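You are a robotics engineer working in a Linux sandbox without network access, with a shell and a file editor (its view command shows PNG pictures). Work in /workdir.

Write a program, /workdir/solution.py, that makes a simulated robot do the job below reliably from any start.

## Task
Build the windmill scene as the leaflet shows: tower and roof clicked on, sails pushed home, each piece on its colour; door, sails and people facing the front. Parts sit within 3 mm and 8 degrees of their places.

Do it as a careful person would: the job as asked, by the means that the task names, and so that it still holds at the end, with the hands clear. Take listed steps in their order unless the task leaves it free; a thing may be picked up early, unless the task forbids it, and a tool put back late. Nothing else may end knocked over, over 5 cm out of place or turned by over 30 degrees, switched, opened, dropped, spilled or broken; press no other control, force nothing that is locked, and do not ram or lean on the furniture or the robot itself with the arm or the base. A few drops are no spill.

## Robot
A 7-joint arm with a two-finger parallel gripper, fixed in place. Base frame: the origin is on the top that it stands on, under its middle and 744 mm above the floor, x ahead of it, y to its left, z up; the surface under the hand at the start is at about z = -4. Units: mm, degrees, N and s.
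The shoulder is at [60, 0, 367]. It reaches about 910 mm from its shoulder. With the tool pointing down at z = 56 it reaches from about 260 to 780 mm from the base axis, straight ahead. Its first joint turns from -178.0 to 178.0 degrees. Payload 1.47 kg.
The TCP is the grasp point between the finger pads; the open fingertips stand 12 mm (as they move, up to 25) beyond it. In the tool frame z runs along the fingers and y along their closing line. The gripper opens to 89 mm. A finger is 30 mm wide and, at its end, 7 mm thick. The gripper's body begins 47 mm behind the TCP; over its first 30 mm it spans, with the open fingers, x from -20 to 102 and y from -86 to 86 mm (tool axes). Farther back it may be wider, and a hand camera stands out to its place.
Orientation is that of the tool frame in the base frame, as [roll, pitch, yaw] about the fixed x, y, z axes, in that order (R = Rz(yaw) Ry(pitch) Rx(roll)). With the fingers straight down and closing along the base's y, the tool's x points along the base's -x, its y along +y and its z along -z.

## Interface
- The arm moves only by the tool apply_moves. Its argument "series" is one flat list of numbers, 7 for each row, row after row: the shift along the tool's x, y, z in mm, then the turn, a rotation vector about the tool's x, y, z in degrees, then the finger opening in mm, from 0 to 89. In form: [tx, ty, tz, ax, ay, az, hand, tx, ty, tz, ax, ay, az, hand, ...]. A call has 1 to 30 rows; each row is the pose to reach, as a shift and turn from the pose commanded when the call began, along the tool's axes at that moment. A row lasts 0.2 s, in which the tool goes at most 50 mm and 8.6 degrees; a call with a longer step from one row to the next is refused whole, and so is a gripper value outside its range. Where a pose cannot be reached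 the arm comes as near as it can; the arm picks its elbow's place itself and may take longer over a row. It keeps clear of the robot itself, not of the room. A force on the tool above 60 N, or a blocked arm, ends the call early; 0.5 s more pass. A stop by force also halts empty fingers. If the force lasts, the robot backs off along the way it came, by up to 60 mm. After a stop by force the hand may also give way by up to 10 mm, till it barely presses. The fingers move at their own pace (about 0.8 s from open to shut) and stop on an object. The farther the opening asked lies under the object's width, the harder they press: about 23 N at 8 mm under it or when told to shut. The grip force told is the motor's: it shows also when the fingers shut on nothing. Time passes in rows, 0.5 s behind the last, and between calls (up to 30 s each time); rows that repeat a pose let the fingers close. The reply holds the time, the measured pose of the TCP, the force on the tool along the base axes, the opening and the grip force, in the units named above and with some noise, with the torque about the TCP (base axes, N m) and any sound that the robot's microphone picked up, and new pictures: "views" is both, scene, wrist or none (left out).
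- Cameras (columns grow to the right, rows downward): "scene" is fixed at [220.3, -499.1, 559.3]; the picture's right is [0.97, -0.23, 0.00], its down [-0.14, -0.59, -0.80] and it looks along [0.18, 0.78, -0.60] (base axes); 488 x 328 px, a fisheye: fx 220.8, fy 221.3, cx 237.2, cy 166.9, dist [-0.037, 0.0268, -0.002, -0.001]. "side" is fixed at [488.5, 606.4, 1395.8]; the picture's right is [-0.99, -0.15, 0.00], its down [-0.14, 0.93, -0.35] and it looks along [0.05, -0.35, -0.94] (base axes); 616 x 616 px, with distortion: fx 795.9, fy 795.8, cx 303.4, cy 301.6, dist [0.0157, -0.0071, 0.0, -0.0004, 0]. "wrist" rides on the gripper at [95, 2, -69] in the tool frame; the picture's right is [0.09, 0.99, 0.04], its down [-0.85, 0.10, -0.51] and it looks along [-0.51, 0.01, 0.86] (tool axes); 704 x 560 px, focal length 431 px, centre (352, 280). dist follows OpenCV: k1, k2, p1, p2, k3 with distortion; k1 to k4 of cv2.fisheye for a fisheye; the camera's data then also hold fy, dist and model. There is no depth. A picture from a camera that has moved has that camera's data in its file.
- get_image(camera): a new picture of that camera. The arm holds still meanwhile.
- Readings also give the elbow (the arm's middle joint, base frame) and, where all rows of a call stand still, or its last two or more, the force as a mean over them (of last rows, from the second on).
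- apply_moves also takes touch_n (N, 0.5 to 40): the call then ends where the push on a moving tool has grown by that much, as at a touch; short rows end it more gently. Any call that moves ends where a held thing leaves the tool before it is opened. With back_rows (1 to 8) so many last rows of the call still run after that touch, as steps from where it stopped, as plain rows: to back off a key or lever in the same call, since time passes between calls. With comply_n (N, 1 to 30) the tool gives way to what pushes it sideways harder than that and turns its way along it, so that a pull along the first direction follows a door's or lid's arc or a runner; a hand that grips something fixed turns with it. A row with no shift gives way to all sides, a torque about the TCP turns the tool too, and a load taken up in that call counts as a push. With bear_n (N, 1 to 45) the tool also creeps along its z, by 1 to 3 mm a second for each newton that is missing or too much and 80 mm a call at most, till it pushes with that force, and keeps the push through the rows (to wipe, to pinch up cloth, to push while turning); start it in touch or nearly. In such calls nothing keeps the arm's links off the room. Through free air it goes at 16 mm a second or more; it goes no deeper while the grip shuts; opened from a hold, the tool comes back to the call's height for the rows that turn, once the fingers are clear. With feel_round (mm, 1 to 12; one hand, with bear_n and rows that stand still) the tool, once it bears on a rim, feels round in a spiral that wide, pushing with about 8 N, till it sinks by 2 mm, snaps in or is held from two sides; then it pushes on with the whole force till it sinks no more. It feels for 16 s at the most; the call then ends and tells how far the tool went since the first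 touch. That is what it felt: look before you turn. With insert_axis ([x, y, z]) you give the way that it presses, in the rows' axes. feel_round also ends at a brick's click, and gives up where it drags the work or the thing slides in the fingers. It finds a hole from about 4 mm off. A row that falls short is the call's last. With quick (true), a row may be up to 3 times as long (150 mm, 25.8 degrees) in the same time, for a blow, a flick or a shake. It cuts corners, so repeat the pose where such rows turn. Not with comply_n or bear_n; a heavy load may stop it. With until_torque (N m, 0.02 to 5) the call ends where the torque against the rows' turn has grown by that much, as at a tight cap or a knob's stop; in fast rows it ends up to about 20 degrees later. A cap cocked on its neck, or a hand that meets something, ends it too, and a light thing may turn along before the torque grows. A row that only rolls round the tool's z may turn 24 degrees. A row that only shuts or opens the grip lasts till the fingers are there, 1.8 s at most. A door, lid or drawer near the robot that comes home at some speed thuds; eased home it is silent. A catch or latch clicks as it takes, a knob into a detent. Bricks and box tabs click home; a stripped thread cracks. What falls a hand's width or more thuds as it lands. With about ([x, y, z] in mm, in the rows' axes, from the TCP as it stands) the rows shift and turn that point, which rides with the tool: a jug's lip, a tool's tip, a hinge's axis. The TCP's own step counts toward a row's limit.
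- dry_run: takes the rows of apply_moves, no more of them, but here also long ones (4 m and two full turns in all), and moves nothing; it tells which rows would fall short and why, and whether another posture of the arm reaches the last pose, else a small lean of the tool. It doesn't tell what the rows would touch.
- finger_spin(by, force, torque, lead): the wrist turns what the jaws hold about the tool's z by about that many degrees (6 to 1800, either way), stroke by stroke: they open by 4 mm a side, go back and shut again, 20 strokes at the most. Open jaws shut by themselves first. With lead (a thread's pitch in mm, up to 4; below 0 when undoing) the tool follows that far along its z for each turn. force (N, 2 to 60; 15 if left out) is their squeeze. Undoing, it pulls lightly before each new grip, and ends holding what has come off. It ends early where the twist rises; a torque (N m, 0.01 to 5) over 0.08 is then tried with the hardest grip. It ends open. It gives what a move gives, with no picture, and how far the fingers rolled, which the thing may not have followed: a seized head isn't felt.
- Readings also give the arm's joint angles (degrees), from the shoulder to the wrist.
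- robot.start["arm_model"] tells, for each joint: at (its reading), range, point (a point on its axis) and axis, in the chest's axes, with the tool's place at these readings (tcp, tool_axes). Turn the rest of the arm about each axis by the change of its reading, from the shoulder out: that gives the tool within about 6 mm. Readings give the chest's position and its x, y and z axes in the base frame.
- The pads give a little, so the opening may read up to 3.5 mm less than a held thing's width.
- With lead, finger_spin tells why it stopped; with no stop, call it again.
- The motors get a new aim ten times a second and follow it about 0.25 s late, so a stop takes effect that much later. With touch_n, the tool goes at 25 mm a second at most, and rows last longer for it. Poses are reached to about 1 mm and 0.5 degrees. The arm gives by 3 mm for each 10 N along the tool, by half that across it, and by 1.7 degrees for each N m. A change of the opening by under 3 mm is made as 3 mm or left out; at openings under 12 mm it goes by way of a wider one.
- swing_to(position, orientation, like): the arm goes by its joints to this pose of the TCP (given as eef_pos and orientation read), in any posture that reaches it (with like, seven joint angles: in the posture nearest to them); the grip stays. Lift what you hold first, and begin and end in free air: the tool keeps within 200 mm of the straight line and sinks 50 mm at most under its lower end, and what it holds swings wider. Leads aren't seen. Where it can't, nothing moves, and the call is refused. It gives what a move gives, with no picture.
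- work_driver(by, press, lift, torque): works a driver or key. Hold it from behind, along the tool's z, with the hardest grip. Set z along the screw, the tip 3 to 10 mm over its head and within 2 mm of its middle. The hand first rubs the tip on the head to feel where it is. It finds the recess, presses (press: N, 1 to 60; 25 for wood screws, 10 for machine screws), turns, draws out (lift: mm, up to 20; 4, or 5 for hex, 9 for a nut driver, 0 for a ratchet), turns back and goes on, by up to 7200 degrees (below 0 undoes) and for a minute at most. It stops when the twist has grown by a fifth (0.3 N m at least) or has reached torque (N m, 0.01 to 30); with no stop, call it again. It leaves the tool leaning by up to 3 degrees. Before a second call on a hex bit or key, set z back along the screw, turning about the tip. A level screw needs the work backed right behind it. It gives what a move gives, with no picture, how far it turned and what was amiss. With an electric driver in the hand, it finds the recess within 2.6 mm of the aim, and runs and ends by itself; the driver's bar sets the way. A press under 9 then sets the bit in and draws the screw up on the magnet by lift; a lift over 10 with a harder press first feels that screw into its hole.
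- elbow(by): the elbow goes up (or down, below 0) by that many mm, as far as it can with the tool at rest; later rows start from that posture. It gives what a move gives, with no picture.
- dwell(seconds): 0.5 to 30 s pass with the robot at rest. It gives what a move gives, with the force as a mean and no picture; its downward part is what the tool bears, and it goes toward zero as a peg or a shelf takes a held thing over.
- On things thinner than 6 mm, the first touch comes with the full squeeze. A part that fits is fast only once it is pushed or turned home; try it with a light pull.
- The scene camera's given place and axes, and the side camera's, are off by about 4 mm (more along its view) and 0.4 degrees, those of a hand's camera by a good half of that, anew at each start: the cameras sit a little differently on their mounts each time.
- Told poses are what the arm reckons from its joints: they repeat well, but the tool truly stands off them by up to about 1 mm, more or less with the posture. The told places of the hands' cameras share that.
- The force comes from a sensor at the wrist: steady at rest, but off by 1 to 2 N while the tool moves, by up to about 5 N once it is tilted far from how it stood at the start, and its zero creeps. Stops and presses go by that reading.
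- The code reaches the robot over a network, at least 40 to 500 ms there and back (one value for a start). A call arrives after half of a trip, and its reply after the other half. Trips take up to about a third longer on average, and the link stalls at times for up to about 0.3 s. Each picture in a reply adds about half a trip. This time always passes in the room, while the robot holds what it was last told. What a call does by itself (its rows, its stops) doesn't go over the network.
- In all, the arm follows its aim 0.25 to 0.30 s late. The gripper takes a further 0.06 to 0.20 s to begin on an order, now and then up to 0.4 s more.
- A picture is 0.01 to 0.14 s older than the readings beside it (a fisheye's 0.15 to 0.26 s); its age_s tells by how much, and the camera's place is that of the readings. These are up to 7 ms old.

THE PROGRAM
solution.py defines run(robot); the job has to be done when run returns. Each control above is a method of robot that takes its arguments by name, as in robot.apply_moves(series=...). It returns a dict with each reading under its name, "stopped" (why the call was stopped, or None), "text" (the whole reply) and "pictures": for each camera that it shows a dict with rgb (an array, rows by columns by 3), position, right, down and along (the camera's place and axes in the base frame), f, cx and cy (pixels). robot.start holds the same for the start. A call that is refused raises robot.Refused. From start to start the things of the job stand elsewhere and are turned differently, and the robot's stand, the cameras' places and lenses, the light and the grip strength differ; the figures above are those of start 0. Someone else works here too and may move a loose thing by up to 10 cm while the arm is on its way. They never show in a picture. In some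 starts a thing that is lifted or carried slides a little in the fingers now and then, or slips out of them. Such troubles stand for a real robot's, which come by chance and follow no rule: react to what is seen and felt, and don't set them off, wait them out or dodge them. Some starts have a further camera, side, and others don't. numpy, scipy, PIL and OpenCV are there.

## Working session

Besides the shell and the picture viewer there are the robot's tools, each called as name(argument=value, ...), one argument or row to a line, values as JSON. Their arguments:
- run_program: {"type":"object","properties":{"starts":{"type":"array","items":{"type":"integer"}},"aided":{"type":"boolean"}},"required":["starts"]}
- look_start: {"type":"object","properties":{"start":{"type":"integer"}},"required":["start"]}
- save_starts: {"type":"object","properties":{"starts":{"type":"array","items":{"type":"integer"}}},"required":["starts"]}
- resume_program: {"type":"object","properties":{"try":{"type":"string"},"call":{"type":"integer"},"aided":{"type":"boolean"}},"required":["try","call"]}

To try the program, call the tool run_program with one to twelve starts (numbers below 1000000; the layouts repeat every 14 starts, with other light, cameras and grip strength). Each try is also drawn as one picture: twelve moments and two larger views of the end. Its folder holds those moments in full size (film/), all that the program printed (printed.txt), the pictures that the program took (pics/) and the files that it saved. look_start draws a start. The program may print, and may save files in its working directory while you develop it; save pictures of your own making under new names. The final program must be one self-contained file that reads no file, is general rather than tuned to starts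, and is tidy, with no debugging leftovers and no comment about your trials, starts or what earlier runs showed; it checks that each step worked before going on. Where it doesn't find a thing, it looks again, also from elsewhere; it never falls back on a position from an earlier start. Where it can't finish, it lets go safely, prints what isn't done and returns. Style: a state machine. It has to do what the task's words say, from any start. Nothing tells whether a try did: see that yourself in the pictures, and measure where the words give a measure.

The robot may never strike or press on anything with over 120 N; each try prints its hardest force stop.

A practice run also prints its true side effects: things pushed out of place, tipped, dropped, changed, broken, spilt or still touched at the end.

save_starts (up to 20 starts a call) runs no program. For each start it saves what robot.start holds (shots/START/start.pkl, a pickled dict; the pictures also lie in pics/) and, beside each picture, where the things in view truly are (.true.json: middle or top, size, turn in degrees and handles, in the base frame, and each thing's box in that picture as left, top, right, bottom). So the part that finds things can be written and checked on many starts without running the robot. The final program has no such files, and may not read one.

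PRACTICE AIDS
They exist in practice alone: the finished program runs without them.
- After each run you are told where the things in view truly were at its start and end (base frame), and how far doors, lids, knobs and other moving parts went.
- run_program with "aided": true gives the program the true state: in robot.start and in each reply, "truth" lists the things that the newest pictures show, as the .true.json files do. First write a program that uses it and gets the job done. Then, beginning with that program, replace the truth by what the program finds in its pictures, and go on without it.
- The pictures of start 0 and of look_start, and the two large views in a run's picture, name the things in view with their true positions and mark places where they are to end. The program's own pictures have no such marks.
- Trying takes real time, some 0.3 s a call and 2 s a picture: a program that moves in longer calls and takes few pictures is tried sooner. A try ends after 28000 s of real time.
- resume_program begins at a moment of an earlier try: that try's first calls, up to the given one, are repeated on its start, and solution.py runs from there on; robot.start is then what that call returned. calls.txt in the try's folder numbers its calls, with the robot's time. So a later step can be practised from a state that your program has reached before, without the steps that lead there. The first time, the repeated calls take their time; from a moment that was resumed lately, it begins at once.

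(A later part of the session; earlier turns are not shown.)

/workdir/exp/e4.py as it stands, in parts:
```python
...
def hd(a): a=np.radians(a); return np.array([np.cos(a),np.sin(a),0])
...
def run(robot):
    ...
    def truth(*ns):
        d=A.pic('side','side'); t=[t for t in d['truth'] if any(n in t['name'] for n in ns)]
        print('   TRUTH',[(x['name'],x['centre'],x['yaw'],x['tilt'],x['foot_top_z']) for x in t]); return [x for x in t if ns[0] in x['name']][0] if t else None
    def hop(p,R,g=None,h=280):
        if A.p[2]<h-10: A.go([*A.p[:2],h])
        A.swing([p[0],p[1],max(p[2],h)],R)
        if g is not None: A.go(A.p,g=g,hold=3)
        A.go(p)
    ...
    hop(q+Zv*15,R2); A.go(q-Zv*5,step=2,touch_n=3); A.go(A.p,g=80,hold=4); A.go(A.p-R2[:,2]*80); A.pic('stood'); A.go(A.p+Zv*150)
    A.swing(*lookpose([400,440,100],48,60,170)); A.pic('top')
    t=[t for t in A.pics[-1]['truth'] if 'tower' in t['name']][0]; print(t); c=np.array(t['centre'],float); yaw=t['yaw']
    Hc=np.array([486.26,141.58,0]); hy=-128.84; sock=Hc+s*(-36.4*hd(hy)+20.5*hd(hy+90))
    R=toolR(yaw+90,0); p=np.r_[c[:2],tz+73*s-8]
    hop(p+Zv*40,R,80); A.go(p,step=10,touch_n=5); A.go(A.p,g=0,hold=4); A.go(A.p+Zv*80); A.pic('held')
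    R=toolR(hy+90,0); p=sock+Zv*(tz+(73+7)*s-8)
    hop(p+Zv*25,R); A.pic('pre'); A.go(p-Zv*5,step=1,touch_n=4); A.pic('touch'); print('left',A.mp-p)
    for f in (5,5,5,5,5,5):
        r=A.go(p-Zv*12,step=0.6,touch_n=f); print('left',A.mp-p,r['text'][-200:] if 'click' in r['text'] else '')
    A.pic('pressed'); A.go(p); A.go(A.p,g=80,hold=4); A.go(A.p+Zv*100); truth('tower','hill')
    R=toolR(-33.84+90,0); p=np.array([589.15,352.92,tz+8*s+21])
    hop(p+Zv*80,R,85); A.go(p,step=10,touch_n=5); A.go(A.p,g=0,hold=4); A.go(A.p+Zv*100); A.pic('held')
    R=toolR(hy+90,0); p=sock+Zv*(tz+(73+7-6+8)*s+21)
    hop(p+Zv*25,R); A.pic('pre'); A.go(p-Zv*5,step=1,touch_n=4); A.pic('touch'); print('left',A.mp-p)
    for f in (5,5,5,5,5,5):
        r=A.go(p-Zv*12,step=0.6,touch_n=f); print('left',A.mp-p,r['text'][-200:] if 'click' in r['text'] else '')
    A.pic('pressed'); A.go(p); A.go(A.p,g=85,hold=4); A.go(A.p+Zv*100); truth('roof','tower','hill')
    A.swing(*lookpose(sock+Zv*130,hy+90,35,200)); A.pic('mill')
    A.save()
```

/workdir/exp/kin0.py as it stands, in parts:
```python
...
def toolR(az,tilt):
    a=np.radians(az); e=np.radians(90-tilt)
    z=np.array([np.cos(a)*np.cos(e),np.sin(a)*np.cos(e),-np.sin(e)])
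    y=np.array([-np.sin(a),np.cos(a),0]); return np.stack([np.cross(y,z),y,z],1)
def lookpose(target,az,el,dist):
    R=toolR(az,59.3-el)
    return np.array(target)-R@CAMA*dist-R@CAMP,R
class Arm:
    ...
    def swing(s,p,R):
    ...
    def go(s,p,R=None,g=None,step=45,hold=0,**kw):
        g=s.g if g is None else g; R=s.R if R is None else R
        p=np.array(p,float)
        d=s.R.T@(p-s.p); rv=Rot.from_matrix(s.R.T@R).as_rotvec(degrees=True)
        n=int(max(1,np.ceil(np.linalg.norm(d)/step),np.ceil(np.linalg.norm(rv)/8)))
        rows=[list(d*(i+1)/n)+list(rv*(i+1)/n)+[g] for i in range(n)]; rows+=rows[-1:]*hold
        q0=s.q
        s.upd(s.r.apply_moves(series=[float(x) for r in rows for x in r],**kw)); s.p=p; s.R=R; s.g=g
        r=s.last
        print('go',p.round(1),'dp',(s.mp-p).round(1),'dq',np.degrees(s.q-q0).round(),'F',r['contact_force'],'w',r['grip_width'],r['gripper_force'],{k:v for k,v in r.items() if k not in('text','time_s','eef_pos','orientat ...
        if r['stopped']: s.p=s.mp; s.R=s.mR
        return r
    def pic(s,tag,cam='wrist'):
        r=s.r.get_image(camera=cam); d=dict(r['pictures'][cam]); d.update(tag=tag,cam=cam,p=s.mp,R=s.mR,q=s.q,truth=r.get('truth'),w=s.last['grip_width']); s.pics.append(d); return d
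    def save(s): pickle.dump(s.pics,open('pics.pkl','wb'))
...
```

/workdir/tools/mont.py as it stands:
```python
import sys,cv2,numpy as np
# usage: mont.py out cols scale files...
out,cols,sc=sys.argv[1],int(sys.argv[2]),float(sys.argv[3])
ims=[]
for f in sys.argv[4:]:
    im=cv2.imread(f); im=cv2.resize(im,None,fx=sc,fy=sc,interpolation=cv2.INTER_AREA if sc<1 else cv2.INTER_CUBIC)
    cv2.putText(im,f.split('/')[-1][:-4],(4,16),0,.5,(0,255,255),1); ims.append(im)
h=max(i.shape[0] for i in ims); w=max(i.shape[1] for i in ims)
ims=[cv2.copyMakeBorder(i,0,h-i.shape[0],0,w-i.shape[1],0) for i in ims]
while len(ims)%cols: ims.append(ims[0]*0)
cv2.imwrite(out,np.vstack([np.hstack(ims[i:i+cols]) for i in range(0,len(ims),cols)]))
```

```bash
cd /workdir && sed -i 's/n=int(max(1,np.ceil(np.linalg.norm(d)\/step),np.ceil(np.linalg.norm(rv)\/8)))/n=min(26,int(max(1,np.ceil(np.linalg.norm(d)\/step),np.ceil(np.linalg.norm(rv)\/8))))/' exp/kin0.py && grep -v ^swing runs/008_start9/log.txt | cut -c1-220; ls runs/008_start9/pics; python tools/mont.py tmp/a.png 4 0.65 runs/008_start9/pics/*wrist.png
```

```text
   TRUTH [('mill tower', [453.0, 429.0, 20.0], 175.0, 91, [-11.0, 51.0])]
go [383.8 435.1 280. ] dp [ 0.   0.1 -0.3] dq [-0.  0.  0.  0.  0.  0.  0.] F [1.7, 0.1, 0.8] w 80.0 0.1 {'mean force': [1.76, 0.06, 0.82]}
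go [383.8 435.1  75.5] dp [ 0.1 -0.4 -0.7] dq [  1.  28.  -3.  -5. -18. -13.  28.] F [1.7, 0.0, 0.8] w 80.0 0.1 {}
go [433.1 430.7  26. ] dp [ 0.3 -0.3  0.4] dq [-4. 10. -2. -8. -5. -5.  3.] F [2.0, 0.0, 0.9] w 80.0 0.0 {}
go [433.1 430.7  26. ] dp [ 0.  -0.2  0.4] dq [ 0. -0.  0.  0.  0.  0.  0.] F [1.7, 0.0, 0.9] w 56.8 27.7 {'mean force': [1.87, 0.15, 0.95]}
go [433.1 430.7 226. ] dp [-0.2 -0.  -0.3] dq [ -3. -29.   5.  10.  16.  10. -27.] F [1.8, 0.1, -2.5] w 56.8 27.6 {}
go [433.1 430.7 280. ] dp [-0.7 -0.3 -0.5] dq [-1. -6.  2. -1.  5.  4. -8.] F [1.5, 0.1, -2.6] w 56.8 27.6 {}
go [400.  440.   90.2] dp [ 0.5 -0.4  0.8] dq [  1.  15.  -2.   4.  -2. -17.  -8.] F [-2.1, 1.4, -4.9] w 56.8 27.8 {}
go [400.  440.   70.2] dp [0.3 0.3 4.7] dq [ 0.  2.  0. -1. -0. -1. -0.] F [-2.2, 1.5, -4.0] w 56.8 27.4 {'stopped': "stopped in row 11: the force on the tool changed by as much as was asked; the commanded pose now lies 
go [400.3 440.3  74.9] dp [-0.1  0.1  0. ] dq [0. 0. 0. 0. 0. 0. 0.] F [-2.2, 1.3, -1.4] w 80.4 0.1 {'mean force': [-2.11, 1.43, -1.73]}
go [456.7 435.4 131.5] dp [-0.3 -0.2 -0.6] dq [ -1.  10.   1. -29.  -2.  18.   4.] F [-2.6, 1.5, -1.7] w 80.4 0.1 {}
go [456.7 435.4 281.5] dp [ -1.3  -1.7 -27.7] dq [ -1.  -4.   8. -11.  -3.  14.   8.] F [-2.2, 1.6, -1.2] w 80.4 0.0 {'out of reach, approached as far as the arm can': 'row 4 (row 4: the arm is stretched; short by 28.0 m
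no ik [409. 444. 177.] [  52.   29.    0.  104.    0.   48. -176.]
{'name': 'mill tower', 'centre': [394.0, 441.0, 55.0], 'size': [59.0, 59.0, 127.0], 'yaw': -5.0, 'tilt': 0, 'foot_top_z': [-8.0, 119.0]}
go [394. 441. 280.] dp [ 0.7 -0.1  0.7] dq [ 0.  0.  0. -0.  0.  0. -0.] F [0.2, -0.2, 0.5] w 80.4 0.1 {'mean force': [0.12, -0.06, 0.35]}
go [394.  441.  150.1] dp [0.7 0.2 0.5] dq [  0.  11.   0.   7.   0. -18.   0.] F [0.1, 0.0, 0.1] w 80.4 0.0 {}
go [394.  441.  110.1] dp [ 0.4 -0.1  0.5] dq [ 0.  5. -0.  0.  0. -5. -0.] F [0.1, 0.1, 0.3] w 80.4 0.2 {}
go [394.  441.  110.1] dp [0.5 0.  0.7] dq [ 0.  0.  0.  0.  0.  0. -0.] F [0.4, 0.2, 0.6] w 55.2 27.6 {'mean force': [0.19, 0.18, 0.43]}
go [394.  441.  190.1] dp [-0.5 -0.1 -0.1] dq [ 0. -9. -0. -1.  0. 10.  0.] F [0.0, 0.3, -3.0] w 55.2 27.5 {}
go [394. 441. 280.] dp [ 0.1 -0.5 -0.4] dq [-0. -7. -0. -6. -0. 13.  0.] F [0.0, 0.1, -3.4] w 55.2 27.6 {}
go [553.3 168.4 147.2] dp [ 0.1 -0.1  0.2] dq [  3.  12.  -4.   7.   1. -19.  -1.] F [0.4, -0.2, -3.5] w 54.8 26.5 {}
go [553.3 168.4 117.2] dp [-0.3 -0.2 12.4] dq [-0.  2.  0.  0. -0. -2.  0.] F [0.4, 0.3, -2.8] w 54.8 26.3 {'stopped': "stopped in row 20: the force on the tool changed by as much as was asked; the commanded pose now lie
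left [-0.33765175 -0.17162113  7.38      ]
000_scene.json
000_scene.png
000_side.json
000_side.png
000_wrist.json
000_wrist.png
001_side.json
001_side.png
013_wrist.json
013_wrist.png
015_wrist.json
015_wrist.png
025_wrist.json
025_wrist.png
027_wrist.json
027_wrist.png
038_wrist.json
038_wrist.png
044_wrist.json
044_wrist.png
047_wrist.json
047_wrist.png
```

View /workdir/tmp/a.png

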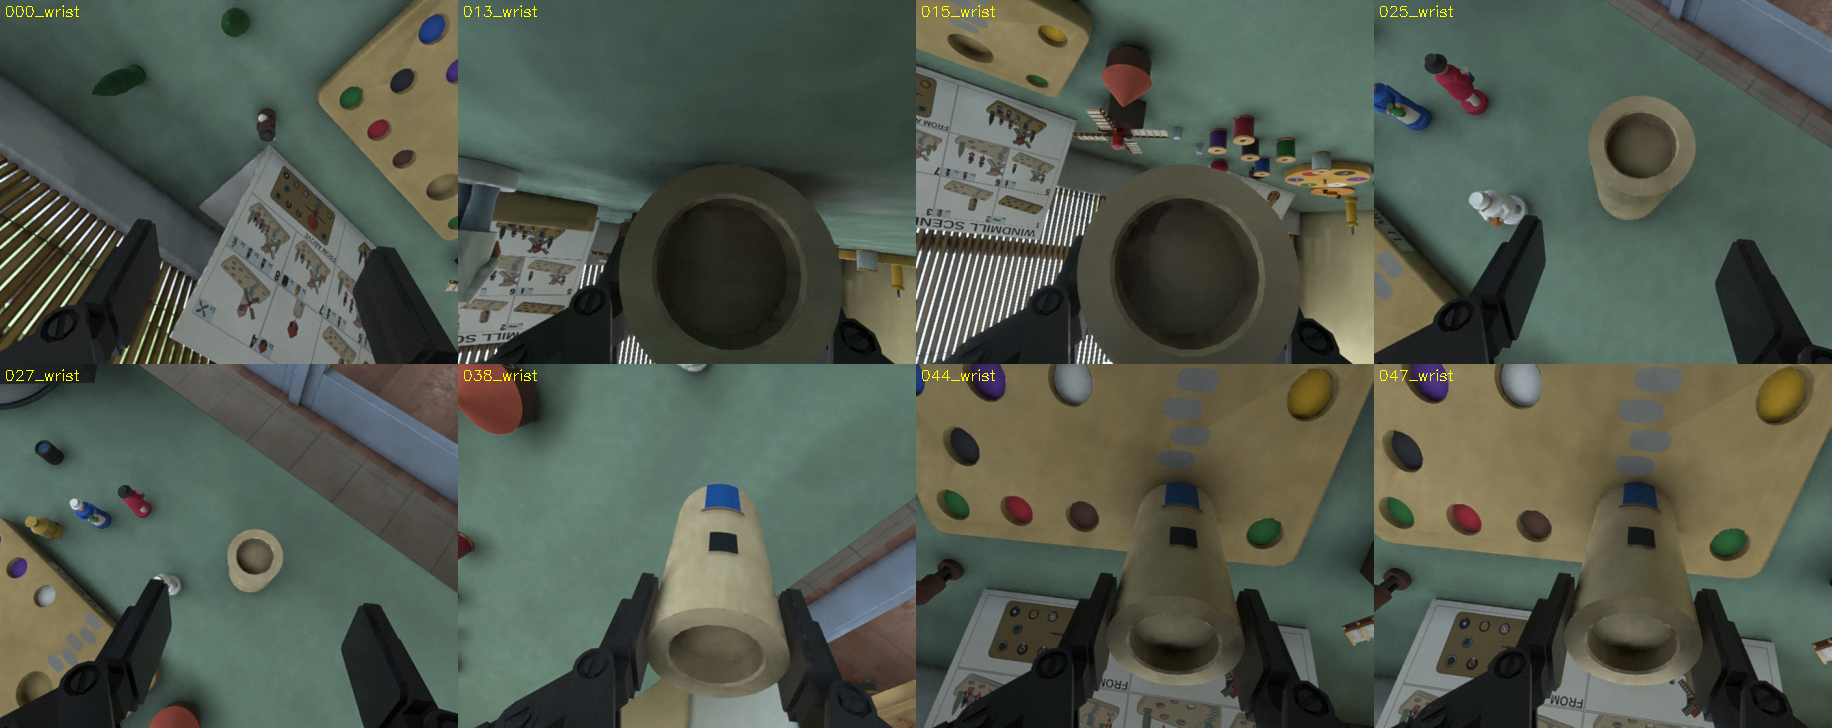

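```bash
cd /workdir && grep -h stopped runs/008_start9/log.txt runs/007_start9/log.txt | sed 's/.*{/{/' | sort | uniq | cut -c1-600; sed -i 's/A.go(p-Zv\*12,step=0.6,touch_n=f)/A.go(A.p-Zv*8,step=0.5,touch_n=f)/' exp/e4.py; cat exp/kin0.py exp/e4.py > solution.py
```

```text
{'stopped': "stopped in row 11: the force on the tool changed by as much as was asked; the commanded pose now lies on the row's line, as far along as the tool got", 'stopped in row 11': "the force on the tool changed by as much as was asked; the commanded pose now lies on the row's line, as far along as the tool got"}
{'stopped': "stopped in row 20: the force on the tool changed by as much as was asked; the commanded pose now lies on the row's line, as far along as the tool got", 'stopped in row 20': "the force on the tool changed by as much as was asked; the commanded pose now lies on the row's line, as far along as the tool got"}
{'stopped': 'stopped in row 3: the force on the tool passed its limit at 160 N (the readings are from after the stop); the commanded pose is now the measured one', 'stops so far': '1, the hardest at 160 N', 'stopped in row 3': 'the force on the tool passed its limit at 160 N (the readings are from after the stop); the commanded pose is now the measured one'}
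{'stopped': 'stopped in row 5: it sank and bears again, or is held from two sides; the commanded pose is now the measured one', 'mean force': [-0.78, -0.73, 3.02], 'the tool went since the first touch': [-0.1, -0.8, -7.1], 'stops so far': '1, the hardest at 160 N', 'stopped in row 5': 'it sank and bears again, or is held from two sides; the commanded pose is now the measured one'}
```

run_program(
  starts=[9],
  aided=true,
)

```text
start 9: the program ran to its end; ended at 132 s after 74 calls; force stops 0; side effects: none; picture: runs/009_start9/film.png
truly, at the start (base frame, mm): plaster hill middle [486.0, 142.0, 4.0], turned -129.0 degrees; sail cross middle [708.0, 319.0, 36.0], turned -131.0 degrees; clay cypress middle [364.0, -151.0, 48.0], turned -115.0 degrees; clay cypress middle [434.0, -291.0, 48.0], turned -123.0 degrees; brown shepherd figure middle [478.0, -103.0, 28.0], turned -54.0 degrees; red drummer figure middle [299.0, 276.0, 28.0], turned -119.0 degrees; clay well middle [210.0, 119.0, 7.0], turned 48.0 degrees; clay sack middle [336.0, 138.0, 15.0], turned 158.0 degrees; white miller figure middle [418.0, 329.0, 28.0], turned 94.0 degrees; purple lavender seller figure middle [293.0, -44.0, 28.0], turned -81.0 degrees; blue water carrier figure middle [320.0, 214.0, 28.0], turned 130.0 degrees; mill tower middle [453.0, 429.0, 20.0], turned 175.0 degrees; mill roof middle [589.0, 353.0, 27.0], turned -34.0 degrees; leaflet middle [714.0, 3.0, 115.0], turned -130.0 degrees
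truly, at the end (base frame, mm): plaster hill middle [486.0, 142.0, 4.0], turned -129.0 degrees; sail cross middle [708.0, 319.0, 36.0], turned -129.0 degrees; clay cypress middle [364.0, -151.0, 48.0], turned -115.0 degrees; clay cypress middle [434.0, -291.0, 48.0], turned -123.0 degrees; brown shepherd figure middle [478.0, -103.0, 28.0], turned -54.0 degrees; red drummer figure middle [299.0, 276.0, 28.0], turned -119.0 degrees; clay well middle [210.0, 119.0, 7.0], turned 48.0 degrees; clay sack middle [336.0, 138.0, 15.0], turned 158.0 degrees; white miller figure middle [418.0, 329.0, 28.0], turned 94.0 degrees; purple lavender seller figure middle [293.0, -44.0, 28.0], turned -81.0 degrees; blue water carrier figure middle [320.0, 214.0, 28.0], turned 130.0 degrees; mill tower middle [554.0, 169.0, 69.0], turned -129.0 degrees; mill roof middle [554.0, 168.0, 157.0], turned -129.0 degrees; sail holder middle [708.0, 319.0, 15.0], turned -121.0 degrees; leaflet middle [714.0, 3.0, 115.0], turned -130.0 degrees; steel thimble middle [792.0, 411.0, 3.0], turned -117.0 degrees
```

```bash
cd /workdir && grep -v ^swing runs/009_start9/log.txt | tail -n +20 | sed 's/dq \[[^]]*\]//; s/the force on the tool changed by as much as was asked//' | cut -c1-300;  python tools/mont.py tmp/a.png 4 0.65 $(ls runs/009_start9/pics/*wrist.png | tail -8)
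```

```text
go [395. 441. 280.] dp [ 0.   0.  -0.5]  F [0.2, 0.0, -3.3] w 55.2 27.8 {}
go [553.3 168.4 147.2] dp [-0.3  0.3 -0.1]  F [0.2, 0.0, -2.5] w 55.2 27.7 {}
go [553.3 168.4 117.2] dp [ 0.3 -0.1  6.5]  F [0.4, -0.1, -1.8] w 55.2 27.7 {'stopped': "stopped in row 23: ; the commanded pose now lies on the row's line, as far along as the tool got", 'stopped in row 23': "the force on the tool changed by as much as was asked; the commanded pose now lies on the 
left [ 0.26234825 -0.07162113  1.48      ]
go [553.6 168.3 115.7] dp [-0.1  0.1  8. ]  F [0.3, 0.2, -1.6] w 55.2 27.7 {'stopped': "stopped in row 7: ; the commanded pose now lies on the row's line, as far along as the tool got", 'stopped in row 7': "the force on the tool changed by as much as was asked; the commanded pose now lies on the row
left [0.16234825 0.02837887 1.48      ] 
go [553.5 168.4 115.7] dp [0. 0. 8.]  F [0.3, 0.1, -1.5] w 55.2 27.5 {'stopped': "stopped in row 7: ; the commanded pose now lies on the row's line, as far along as the tool got", 'stopped in row 7': "the force on the tool changed by as much as was asked; the commanded pose now lies on the row's lin
left [0.16234825 0.02837887 1.48      ] 
go [553.5 168.4 115.7] dp [-0.1 -0.1  8. ]  F [0.3, 0.0, -1.4] w 55.2 27.4 {'stopped': "stopped in row 7: ; the commanded pose now lies on the row's line, as far along as the tool got", 'stopped in row 7': "the force on the tool changed by as much as was asked; the commanded pose now lies on the row
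left [ 0.06234825 -0.07162113  1.48      ] 
go [553.4 168.3 115.7] dp [0.1 0.  8. ]  F [0.1, 0.2, -1.4] w 55.2 27.4 {'stopped': "stopped in row 7: ; the commanded pose now lies on the row's line, as far along as the tool got", 'stopped in row 7': "the force on the tool changed by as much as was asked; the commanded pose now lies on the row's 
left [ 0.16234825 -0.07162113  1.48      ] 
go [553.5 168.3 115.7] dp [0.  0.1 8. ]  F [0.1, 0.0, -1.2] w 55.2 27.6 {'stopped': "stopped in row 7: ; the commanded pose now lies on the row's line, as far along as the tool got", 'stopped in row 7': "the force on the tool changed by as much as was asked; the commanded pose now lies on the row's 
left [0.16234825 0.02837887 1.48      ] 
go [553.5 168.4 115.7] dp [ 0.  -0.1  8. ]  F [0.0, 0.2, -1.2] w 55.2 27.0 {'stopped': "stopped in row 7: ; the commanded pose now lies on the row's line, as far along as the tool got", 'stopped in row 7': "the force on the tool changed by as much as was asked; the commanded pose now lies on the row
left [ 0.16234825 -0.07162113  1.48      ] 
go [553.3 168.4 122.2] dp [0.4 0.  1.5]  F [-0.5, -0.3, -0.1] w 55.2 27.6 {}
go [553.3 168.4 122.2] dp [-0.3  0.2 -0.1]  F [-0.2, 0.3, 0.1] w 80.4 0.1 {'mean force': [-0.15, 0.02, 0.39]}
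go [553.3 168.4 222.2] dp [-1.4 -0.4 -0.4]  F [-0.1, -0.2, 0.0] w 80.4 0.0 {}
   TRUTH [('plaster hill', [486.0, 142.0, 4.0], -129.0, 0, [-8.0, 16.0]), ('mill tower', [554.0, 169.0, 69.0], -129.0, 0, [5.0, 132.0])]
go [553.3 168.4 280. ] dp [-1.4 -0.4 -0.3]  F [0.2, -0.2, 0.0] w 80.4 0.1 {}
go [589.2 352.9 280. ] dp [-0.5  0.3 -0.2]  F [0.1, 0.0, 0.5] w 84.4 0.1 {'mean force': [0.12, -0.03, 0.41]}
go [589.2 352.9 106.7] dp [-0.  -0.1 -0.7]  F [-0.2, 0.0, 0.5] w 84.4 0.0 {}
go [589.2 352.9  26.7] dp [ 0.1  0.2 -0. ]  F [0.3, 0.2, 0.6] w 84.4 0.1 {}
go [589.2 352.9  26.7] dp [-0.   0.2  0.1]  F [0.1, 0.3, 0.8] w 60.0 27.3 {'mean force': [0.07, 0.2, 0.74]}
go [589.2 352.9 126.7] dp [-0.6  0.3  0.3]  F [0.2, 0.2, 0.2] w 60.0 27.1 {}
go [589.2 352.9 280. ] dp [ 0.4 -0.3  0.3]  F [0.2, 0.0, 0.1] w 60.0 27.3 {}
go [553.3 168.4 179.7] dp [ 0.9 -0.7  0.8]  F [0.2, 0.1, -0.4] w 60.0 26.9 {}
go [553.3 168.4 149.7] dp [ 0.7 -0.5  7.4]  F [-0.1, 0.6, 1.0] w 60.0 27.3 {'stopped': "stopped in row 23: ; the commanded pose now lies on the row's line, as far along as the tool got", 'stopped in row 23': "the force on the tool changed by as much as was asked; the commanded pose now lies on the r
left [ 0.66234825 -0.47162113  2.422     ]
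go [554.  167.9 149.1] dp [-0.1  0.1  8. ]  F [0.2, 0.3, 1.2] w 60.0 27.8 {'stopped': "stopped in row 7: ; the commanded pose now lies on the row's line, as far along as the tool got", 'stopped in row 7': "the force on the tool changed by as much as was asked; the commanded pose now lies on the row'
left [ 0.56234825 -0.37162113  2.422     ] 
go [553.9 168.  149.1] dp [ 0.5 -0.2  8. ]  F [-0.2, 0.4, 1.3] w 60.0 27.2 {'stopped': "stopped in row 8: ; the commanded pose now lies on the row's line, as far along as the tool got", 'stopped in row 8': "the force on the tool changed by as much as was asked; the commanded pose now lies on the row
left [ 1.06234825 -0.57162113  2.422     ] 
go [554.4 167.8 149.1] dp [-0.1  0.1  8. ]  F [-0.2, 0.3, 1.1] w 60.0 27.0 {'stopped': "stopped in row 7: ; the commanded pose now lies on the row's line, as far along as the tool got", 'stopped in row 7': "the force on the tool changed by as much as was asked; the commanded pose now lies on the row
left [ 0.96234825 -0.47162113  2.422     ] 
go [554.3 167.9 149.1] dp [ 0.1 -0.1  8. ]  F [0.0, 0.5, 1.2] w 60.0 27.3 {'stopped': "stopped in row 8: ; the commanded pose now lies on the row's line, as far along as the tool got", 'stopped in row 8': "the force on the tool changed by as much as was asked; the commanded pose now lies on the row'
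left [ 1.06234825 -0.57162113  2.422     ] 
go [554.4 167.8 149.1] dp [-0.1  0.1  8. ]  F [-0.2, 0.4, 1.3] w 60.0 27.5 {'stopped': "stopped in row 7: ; the commanded pose now lies on the row's line, as far along as the tool got", 'stopped in row 7': "the force on the tool changed by as much as was asked; the commanded pose now lies on the row
left [ 0.96234825 -0.47162113  2.422     ] 
go [554.3 167.9 149.1] dp [0.1 0.1 8. ]  F [-0.4, 0.2, 1.0] w 60.0 27.5 {'stopped': "stopped in row 8: ; the commanded pose now lies on the row's line, as far along as the tool got", 'stopped in row 8': "the force on the tool changed by as much as was asked; the commanded pose now lies on the row's 
left [ 1.06234825 -0.37162113  2.422     ] 
go [553.3 168.4 154.7] dp [ 0.6 -0.5  2.3]  F [0.3, 0.1, 3.8] w 60.0 26.8 {}
go [553.3 168.4 154.7] dp [-0.6  0.6 -0.8]  F [-0.1, 0.1, 0.3] w 84.4 0.0 {'mean force': [-0.01, 0.09, 0.46]}
go [553.3 168.4 254.7] dp [-1.4  0.3 -0.1]  F [-0.2, -0.1, 0.5] w 84.4 0.0 {}
   TRUTH [('plaster hill', [486.0, 142.0, 4.0], -129.0, 0, [-8.0, 16.0]), ('mill tower', [554.0, 169.0, 69.0], -129.0, 0, [5.0, 132.0]), ('mill roof', [554.0, 168.0, 157.0], -129.0, 0, [122.0, 192.0])]
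```

View /workdir/tmp/a.png

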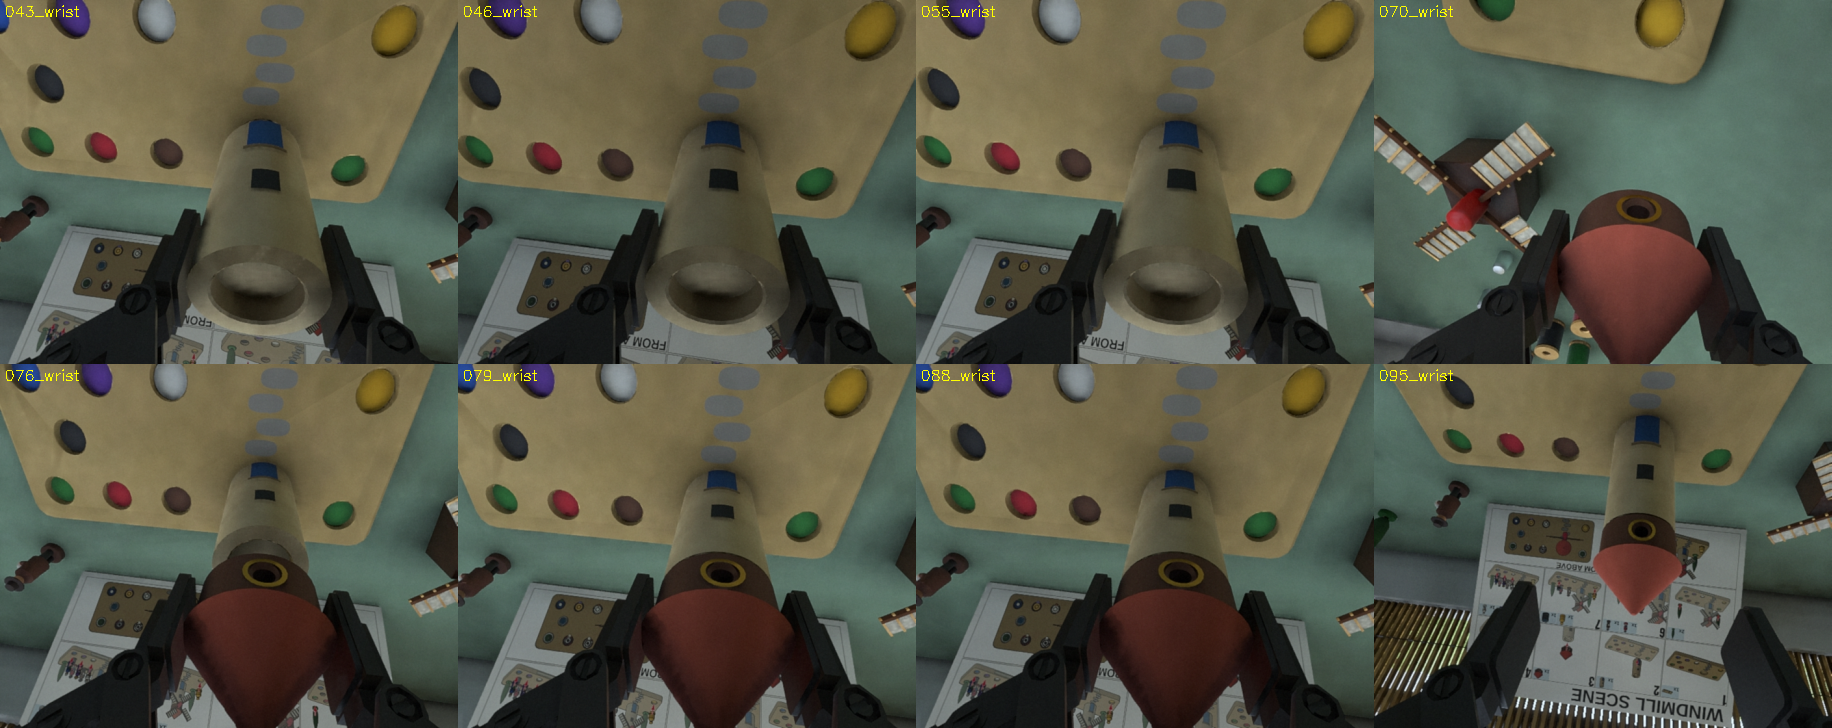

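```bash
cd /workdir && python - <<'E'
s=open('exp/e4.py').read()
s=s.replace("""    for f in (5,5,5,5,5,5):
        r=A.go(A.p-Zv*8,step=0.5,touch_n=f); print('left',A.mp-p,r['text'][-200:] if 'click' in r['text'] else '')
""","""    for f in range(9):
        r=A.go(A.p-Zv*1,hold=1); print('left',A.mp-p,r['text'][-200:] if 'click' in r['text'] else '')
    A.go(p,hold=2); A.go(p+Zv*1,hold=2); A.go(p+Zv*2,hold=2); A.go(p+Zv*3,hold=2); A.go(p+Zv*5,hold=2);A.go(p+Zv*8,hold=2); truth('tower','hill','roof')
""").replace("A.pic('pressed'); A.go(p);","A.pic('pressed'); A.go(p,step=2);")
s=s.replace("    A.save()\n","""    R=toolR(50,45); k=np.array([707.25,318.44,39*s]); p=k-R[:,2]*15
    hop(p-R[:,2]*60,R,40,h=200); A.pic('sail'); A.go(p,step=5,touch_n=3); A.go(A.p,g=0,hold=4); A.pic('sail'); A.go(A.p+Zv*60,step=5); A.go(A.p+Zv*80); A.pic('sailheld')
    R=toolR(hy+90,45); f=hd(hy-90); k=sock+Zv*(tz+(73+7-6+13.5)*s)+f*(15.8+17)*s; p=k-R[:,2]*15
    hop(p+f*60,R,h=330); A.pic('pre'); truth('sail','roof','tower','hill')
    A.go(p+f*20,step=2,touch_n=3); print('left',(A.mp-p)@f); A.pic('in')
    A.go(p-f*3,step=1,touch_n=3); print('left',(A.mp-p)@f); A.pic('in'); truth('sail','roof','tower','hill')
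    for i in range(8):
        r=A.go(A.p-f*0.7,hold=2); print('left',(A.mp-p)@f)
    A.pic('in'); truth('sail','roof','tower','hill')
    A.go(A.p+f*2,hold=2)
    A.go(A.p,g=40,hold=4); A.go(A.p-R[:,2]*60,step=10); A.pic('out'); truth('sail','roof','tower','hill')
    A.go(A.p+Zv*150)
    A.swing(*lookpose(sock+Zv*140+f*30,hy+180,50,200)); A.pic('mill')
    A.save()
""")
open('exp/e4.py','w').write(s)
E
cat exp/kin0.py exp/e4.py > solution.py
```

```text
(no output)
```

run_program(
  starts=[9],
  aided=true,
)

```text
start 9: the program ran to its end; ended at 202 s after 134 calls; force stops 0; side effects: none; picture: runs/010_start9/film.png
truly, at the start (base frame, mm): plaster hill middle [486.0, 142.0, 4.0], turned -129.0 degrees; sail cross middle [708.0, 319.0, 36.0], turned -131.0 degrees; clay cypress middle [364.0, -151.0, 48.0], turned -115.0 degrees; clay cypress middle [434.0, -291.0, 48.0], turned -123.0 degrees; brown shepherd figure middle [478.0, -103.0, 28.0], turned -54.0 degrees; red drummer figure middle [299.0, 276.0, 28.0], turned -119.0 degrees; clay well middle [210.0, 119.0, 7.0], turned 48.0 degrees; clay sack middle [336.0, 138.0, 15.0], turned 158.0 degrees; white miller figure middle [418.0, 329.0, 28.0], turned 94.0 degrees; purple lavender seller figure middle [293.0, -44.0, 28.0], turned -81.0 degrees; blue water carrier figure middle [320.0, 214.0, 28.0], turned 130.0 degrees; mill tower middle [453.0, 429.0, 20.0], turned 175.0 degrees; mill roof middle [589.0, 353.0, 27.0], turned -34.0 degrees; leaflet middle [714.0, 3.0, 115.0], turned -130.0 degrees
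truly, at the end (base frame, mm): plaster hill middle [492.0, 147.0, 4.0], turned -129.0 degrees; sail cross middle [477.0, 222.0, 40.0], turned 123.0 degrees; clay cypress middle [364.0, -151.0, 48.0], turned -115.0 degrees; clay cypress middle [434.0, -291.0, 48.0], turned -123.0 degrees; brown shepherd figure middle [478.0, -103.0, 28.0], turned -54.0 degrees; red drummer figure middle [299.0, 276.0, 28.0], turned -119.0 degrees; clay well middle [210.0, 119.0, 7.0], turned 48.0 degrees; clay sack middle [336.0, 138.0, 15.0], turned 158.0 degrees; white miller figure middle [418.0, 329.0, 28.0], turned 94.0 degrees; purple lavender seller figure middle [293.0, -44.0, 28.0], turned -81.0 degrees; blue water carrier figure middle [320.0, 214.0, 28.0], turned 130.0 degrees; mill tower middle [559.0, 174.0, 67.0], turned -129.0 degrees; mill roof middle [559.0, 174.0, 155.0], turned -127.0 degrees; leaflet middle [714.0, 3.0, 115.0], turned -130.0 degrees; sail holder middle [708.0, 319.0, 15.0], turned -121.0 degrees; steel thimble middle [792.0, 411.0, 3.0], turned -117.0 degrees
```

```bash
cd /workdir && grep -v ^swing runs/010_start9/log.txt | tail -n +22 | grep -v '^left \[.*\] $' | sed 's/dq \[[^]]*\]//; s/the force on the tool changed by as much as was asked.*//' | cut -c1-330;  python tools/mont.py tmp/a.png 4 0.65 $(ls runs/010_start9/pics/*wrist.png | tail -8)
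```

```text
go [553.3 168.4 117.2] dp [0.1 0.  6.4]  F [0.2, 0.0, -2.0] w 55.2 27.7 {'stopped': "stopped in row 24: 
left [0.06234825 0.02837887 1.38      ]
go [553.4 168.4 122.6] dp [0.2 0.  1. ]  F [-0.1, -0.1, 0.0] w 55.2 27.7 {}
go [553.4 168.4 121.6] dp [0.3 0.1 2. ]  F [-0.5, -0.3, 2.7] w 55.2 27.6 {}
go [553.4 168.4 120.6] dp [0.5 0.2 2.9]  F [-1.0, -0.3, 5.0] w 55.2 27.5 {}
go [553.4 168.4 119.6] dp [0.4 0.3 3.9]  F [-0.7, -0.6, 6.3] w 55.2 27.4 {}
go [553.4 168.4 118.6] dp [0.9 0.3 4.9]  F [-2.2, -0.9, 8.7] w 55.2 27.6 {}
go [553.4 168.4 117.6] dp [0.8 0.1 5.9]  F [-2.1, -0.4, 9.8] w 55.2 27.7 {}
go [553.4 168.4 116.6] dp [1.  0.4 6.8]  F [-2.9, -1.3, 11.8] w 55.2 27.7 {}
go [553.4 168.4 115.6] dp [1.3 0.  7.8]  F [-3.2, -0.8, 13.4] w 55.2 28.1 {}
go [553.4 168.4 114.6] dp [2.1 0.2 8.5]  F [-3.5, -1.7, 14.8] w 55.2 27.4 {}
go [553.3 168.4 122.2] dp [-0.  -0.4  1.3]  F [0.8, 0.7, 1.4] w 55.2 27.6 {'mean force': [0.72, 0.7, 1.58]}
go [553.3 168.4 123.2] dp [-0.2 -0.4  0.3]  F [0.8, 0.7, -1.6] w 55.2 26.8 {'mean force': [0.88, 0.57, -0.9]}
go [553.3 168.4 124.2] dp [-0.2 -0.7 -0.2]  F [0.7, 0.4, -3.1] w 55.2 27.6 {'mean force': [0.65, 0.46, -2.76]}
go [553.3 168.4 125.2] dp [-0.2 -0.3 -0.1]  F [0.3, 0.5, -3.0] w 55.2 27.8 {'mean force': [0.4, 0.38, -3.08]}
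go [553.3 168.4 127.2] dp [-0.2 -0.6  0.2]  F [0.3, 0.0, -2.9] w 55.2 27.6 {'mean force': [0.19, 0.13, -2.98]}
go [553.3 168.4 130.2] dp [-0.3 -0.4 -0.2]  F [0.2, 0.3, -3.2] w 55.2 27.3 {'mean force': [0.21, 0.08, -3.12]}
   TRUTH [('plaster hill', [486.0, 142.0, 4.0], -129.0, 0, [-8.0, 16.0]), ('mill tower', [553.0, 168.0, 75.0], -129.0, 0, [11.0, 138.0]), ('mill roof', [589.0, 353.0, 27.0], -34.0, 0, [-8.0, 62.0])]
go [553.3 168.4 122.2] dp [0.5 0.  1.4]  F [-0.3, -0.1, 0.3] w 55.2 27.4 {}
go [553.3 168.4 122.2] dp [-0.4  0.2  0.2]  F [0.0, -0.1, 0.3] w 80.4 0.1 {'mean force': [0.06, 0.1, 0.41]}
go [553.3 168.4 222.2] dp [-1.4 -0.3 -0.6]  F [-0.1, 0.0, -0.1] w 80.4 0.0 {}
   TRUTH [('plaster hill', [486.0, 142.0, 4.0], -129.0, 0, [-8.0, 16.0]), ('mill tower', [554.0, 169.0, 69.0], -129.0, 0, [5.0, 132.0])]
go [553.3 168.4 280. ] dp [-0.4  0.1 -0.6]  F [0.0, 0.1, -0.1] w 80.4 0.0 {}
go [589.2 352.9 280. ] dp [-0.2 -0.  -0.1]  F [-0.1, -0.1, 0.4] w 84.4 0.0 {'mean force': [-0.02, -0.03, 0.4]}
go [589.2 352.9 106.7] dp [-0.6 -0.  -0.9]  F [0.0, 0.1, -0.2] w 84.4 0.0 {}
go [589.2 352.9  26.7] dp [-0.1  0.4 -0. ]  F [0.0, 0.0, 0.8] w 84.4 0.1 {}
go [589.2 352.9  26.7] dp [ 0.1 -0.2  0.6]  F [0.2, 0.4, 2.7] w 60.4 28.0 {'mean force': [-0.28, 0.05, 1.88]}
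go [589.2 352.9 126.7] dp [0.2 0.3 0.8]  F [0.0, 0.1, -0.4] w 60.0 27.4 {}
go [589.2 352.9 280. ] dp [ 0.9 -0.1  0.1]  F [0.1, 0.0, -0.1] w 60.0 27.0 {}
go [553.3 168.4 179.7] dp [-0.  -0.1 -0.1]  F [0.0, 0.3, -0.1] w 60.0 27.0 {}
go [553.3 168.4 149.7] dp [0.6 0.  8.1]  F [-0.3, 0.4, 1.0] w 60.0 27.6 {'stopped': "stopped in row 22: 
left [0.56234825 0.02837887 3.122     ]
go [553.9 168.4 156.8] dp [0.1 0.1 0.9]  F [-0.4, 0.2, 2.8] w 60.0 27.1 {}
go [553.9 168.4 155.8] dp [0.4 0.2 1.9]  F [-0.9, 0.3, 4.7] w 60.0 27.4 {}
go [553.9 168.4 154.8] dp [0.2 0.5 2.8]  F [-0.8, -0.2, 6.1] w 60.0 27.1 {}
go [553.9 168.4 153.8] dp [0.2 0.3 3.8]  F [-0.8, 0.5, 7.5] w 60.0 27.3 {}
go [553.9 168.4 152.8] dp [0.4 0.5 4.6]  F [-1.6, -0.8, 9.1] w 60.0 27.1 {}
go [553.9 168.4 151.8] dp [0.6 0.2 5.5]  F [-1.6, -0.2, 9.3] w 60.0 26.8 {}
go [553.9 168.4 150.8] dp [1.1 0.1 6.8]  F [-1.9, -0.3, 10.5] w 60.0 27.0 {}
go [553.9 168.4 149.8] dp [1.8 0.2 7.5]  F [-1.8, -0.7, 13.5] w 60.0 27.5 {}
go [553.9 168.4 148.8] dp [1.8 0.2 8.5]  F [-1.5, -0.7, 13.3] w 60.0 27.3 {}
go [553.3 168.4 154.7] dp [0.6 0.2 2.8]  F [-0.2, 0.1, 6.3] w 60.0 27.2 {'mean force': [-0.29, 0.07, 6.42]}
go [553.3 168.4 155.7] dp [ 0.3 -0.2  1.8]  F [0.1, 0.4, 4.1] w 60.0 27.3 {'mean force': [0.2, 0.52, 4.03]}
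go [553.3 168.4 156.7] dp [-0.2  0.   0.9]  F [0.3, 0.2, 2.8] w 60.0 26.7 {'mean force': [0.49, 0.24, 2.76]}
go [553.3 168.4 157.7] dp [-0.4  0.  -0.1]  F [-0.1, 0.2, 0.9] w 60.0 27.6 {'mean force': [0.22, 0.31, 1.25]}
go [553.3 168.4 159.7] dp [-0.4  0.  -0.3]  F [0.1, 0.2, -0.4] w 60.0 27.2 {'mean force': [0.16, 0.3, -0.45]}
go [553.3 168.4 162.7] dp [-0.3 -0.2 -0.5]  F [0.0, 0.2, -0.6] w 60.0 27.2 {'mean force': [-0.03, 0.12, -0.51]}
   TRUTH [('plaster hill', [486.0, 142.0, 4.0], -129.0, 0, [-8.0, 16.0]), ('mill tower', [554.0, 169.0, 69.0], -129.0, 0, [5.0, 132.0]), ('mill roof', [554.0, 168.0, 162.0], -129.0, 0, [126.0, 197.0])]
go [553.3 168.4 154.7] dp [0.6 0.3 2.8]  F [-1.0, -0.3, 5.5] w 60.0 27.5 {}
go [553.3 168.4 154.7] dp [0.5 0.3 2.9]  F [0.0, 0.0, 0.4] w 84.4 0.1 {'mean force': [-0.02, 0.13, 0.4]}
go [553.3 168.4 254.7] dp [-0.6 -0.1  0.9]  F [-0.1, 0.1, 0.2] w 84.4 0.1 {}
   TRUTH [('plaster hill', [486.0, 142.0, 4.0], -129.0, 0, [-8.0, 16.0]), ('mill tower', [554.0, 169.0, 69.0], -129.0, 0, [5.0, 132.0]), ('mill roof', [554.0, 169.0, 157.0], -129.0, 0, [122.0, 192.0])]
go [673.2 277.8 200. ] dp [0.1 0.2 0. ]  F [2.1, 0.6, 0.8] w 40.0 0.0 {'mean force': [1.9, 0.69, 0.82]}
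go [673.2 277.8 120.5] dp [-0.3  0.1  0.1]  F [1.7, 0.2, 0.8] w 40.0 0.1 {'heard': 'snap'}
go [700.4 310.3  78. ] dp [ 2.  -1.7 11. ]  F [1.9, 0.7, 0.6] w 40.0 0.0 {'stopped': 'stopped in row 12: the arm was blocked (forearm on something outside); the commanded pose is now the measured one', 'the forearm leant on something, up to 50 N': '', 'heard': 'snap', 'stops so far': 1, 'stopped in row 12': 'the arm was blocked 
go [702.4 308.6  89. ] dp [ 1.1 -0.5  0.6]  F [1.7, 0.7, 0.9] w 18.8 27.9 {'mean force': [1.74, 0.75, 0.91], 'the forearm leant on something, up to 5 N': '', 'stops so far': 1}
go [702.4 308.6 149. ] dp [ 0.8 -0.9  0.2]  F [1.6, 0.7, 0.6] w 18.8 27.8 {'stops so far': 1}
go [702.4 308.6 229. ] dp [ 0.3 -0.9 -0.1]  F [2.1, 0.7, 0.5] w 18.8 27.6 {'stops so far': 1}
go [702.4 308.6 330. ] dp [-0.1 -0.2  1.1]  F [2.1, 1.0, 0.6] w 18.8 28.1 {'stops so far': 1}
go [454.2 248.2 153.8] dp [-0.3 -0.3  0.1]  F [0.8, 0.3, 0.2] w 18.8 27.7 {'stops so far': 1}
   TRUTH [('plaster hill', [492.0, 147.0, 4.0], -129.0, 0, [-8.0, 16.0]), ('sail cross', [463.0, 243.0, 101.0], 143.0, 4, [58.0, 144.0]), ('mill tower', [559.0, 174.0, 67.0], -129.0, 0, [4.0, 131.0]), ('mill roof', [559.0, 174.0, 155.0], -127.0, 0, [120.0, 190.0]), ('sail holder', [708.0, 319.0, 15.0], -121.0, 0, [-8.0, 38.0])]
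go [485.3 223.1 153.8] dp [0.2 0.1 0. ]  F [0.7, 0.1, 0.3] w 18.8 28.0 {'stops so far': 1}
left 19.90646099794201
go [503.2 208.7 153.8] dp [-5.4  4.5  0.1]  F [0.7, 0.1, 0.6] w 18.8 27.8 {'stopped': "stopped in row 18: 
left 4.054509632676171
   TRUTH [('plaster hill', [492.0, 147.0, 4.0], -129.0, 0, [-8.0, 16.0]), ('sail cross', [506.0, 209.0, 101.0], 140.0, 5, [55.0, 146.0]), ('mill tower', [559.0, 174.0, 67.0], -129.0, 0, [4.0, 131.0]), ('mill roof', [559.0, 174.0, 155.0], -127.0, 0, [120.0, 190.0]), ('sail holder', [708.0, 319.0, 15.0], -121.0, 0, [-8.0, 38.0])]
go [498.3 212.8 153.9] dp [-0.7  0.6 -0.1]  F [0.7, 0.2, 0.6] w 18.8 28.3 {'mean force': [0.74, 0.04, 0.74], 'stops so far': 1}
left 4.335719245120615
go [498.9 212.3 153.9] dp [-0.9  1.1 -0.2]  F [-1.2, 0.3, 0.7] w 18.8 28.1 {'mean force': [-1.03, 0.28, 0.87], 'stops so far': 1}
left 4.024159115895621
go [499.4 211.9 153.9] dp [-1.1  0.4 -0.2]  F [-1.7, 0.6, 0.6] w 18.8 28.1 {'mean force': [-1.68, 0.57, 0.66], 'stops so far': 1}
left 3.1006265059012152
go [500.  211.4 153.9] dp [-1.6  1.  -0.2]  F [-2.1, 0.5, 0.9] w 18.8 28.0 {'mean force': [-2.29, 0.56, 0.9], 'stops so far': 1}
left 3.085451247510953
go [500.5 211.  153.9] dp [-1.4  0.2  0.4]  F [-2.8, 0.9, 1.4] w 18.8 27.9 {'mean force': [-2.72, 0.69, 1.38], 'stops so far': 1}
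left 1.7876437343755283
go [501.1 210.6 153.9] dp [-1.6  0.7  0.7]  F [-3.9, 0.5, 2.1] w 18.8 27.6 {'mean force': [-4.0, 0.63, 2.03], 'stops so far': 1}
left 1.5387983790665172
go [501.6 210.1 153.9] dp [-2.1  1.2  0.7]  F [-3.9, 0.6, 1.8] w 18.8 27.9 {'mean force': [-3.98, 0.64, 2.05], 'stops so far': 1}
left 1.5387983790665172
go [502.2 209.7 153.9] dp [-2.5  1.2  0.6]  F [-3.4, 1.0, 1.6] w 18.8 27.4 {'mean force': [-3.51, 1.04, 1.75], 'stops so far': 1}
left 1.132159218790147
   TRUTH [('plaster hill', [492.0, 147.0, 4.0], -129.0, 0, [-8.0, 16.0]), ('sail cross', [506.0, 207.0, 101.0], 138.0, 7, [53.0, 150.0]), ('mill tower', [559.0, 174.0, 67.0], -129.0, 0, [4.0, 131.0]), ('mill roof', [559.0, 174.0, 155.0], -127.0, 0, [120.0, 190.0]), ('sail holder', [708.0, 319.0, 15.0], -121.0, 0, [-8.0, 38.0])]
go [500.6 210.9 153.9] dp [-0.4 -0.4  0.2]  F [-2.4, 0.2, 2.0] w 18.8 28.3 {'mean force': [-2.41, 0.28, 1.79], 'stops so far': 1}
go [500.6 210.9 153.9] dp [-0.   0.3 -0.1]  F [0.9, -0.1, 1.0] w 39.6 0.1 {'mean force': [0.46, 0.0, 1.02], 'stops so far': 1}
go [467.6 237.5 196.3] dp [-0.8  0.1 -0.1]  F [1.0, -0.1, 0.9] w 39.6 0.1 {'stops so far': 1}
   TRUTH [('plaster hill', [492.0, 147.0, 4.0], -129.0, 0, [-8.0, 16.0]), ('sail cross', [477.0, 222.0, 40.0], 123.0, 53, [-49.0, 129.0]), ('mill tower', [559.0, 174.0, 67.0], -129.0, 0, [4.0, 131.0]), ('mill roof', [559.0, 174.0, 155.0], -127.0, 0, [120.0, 190.0]), ('sail holder', [708.0, 319.0, 15.0], -121.0, 0, [-8.0, 38.0])]
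go [467.6 237.5 346.3] dp [-1.   0.5  0.2]  F [0.9, -0.2, 1.1] w 39.6 0.1 {'stops so far': 1}
```

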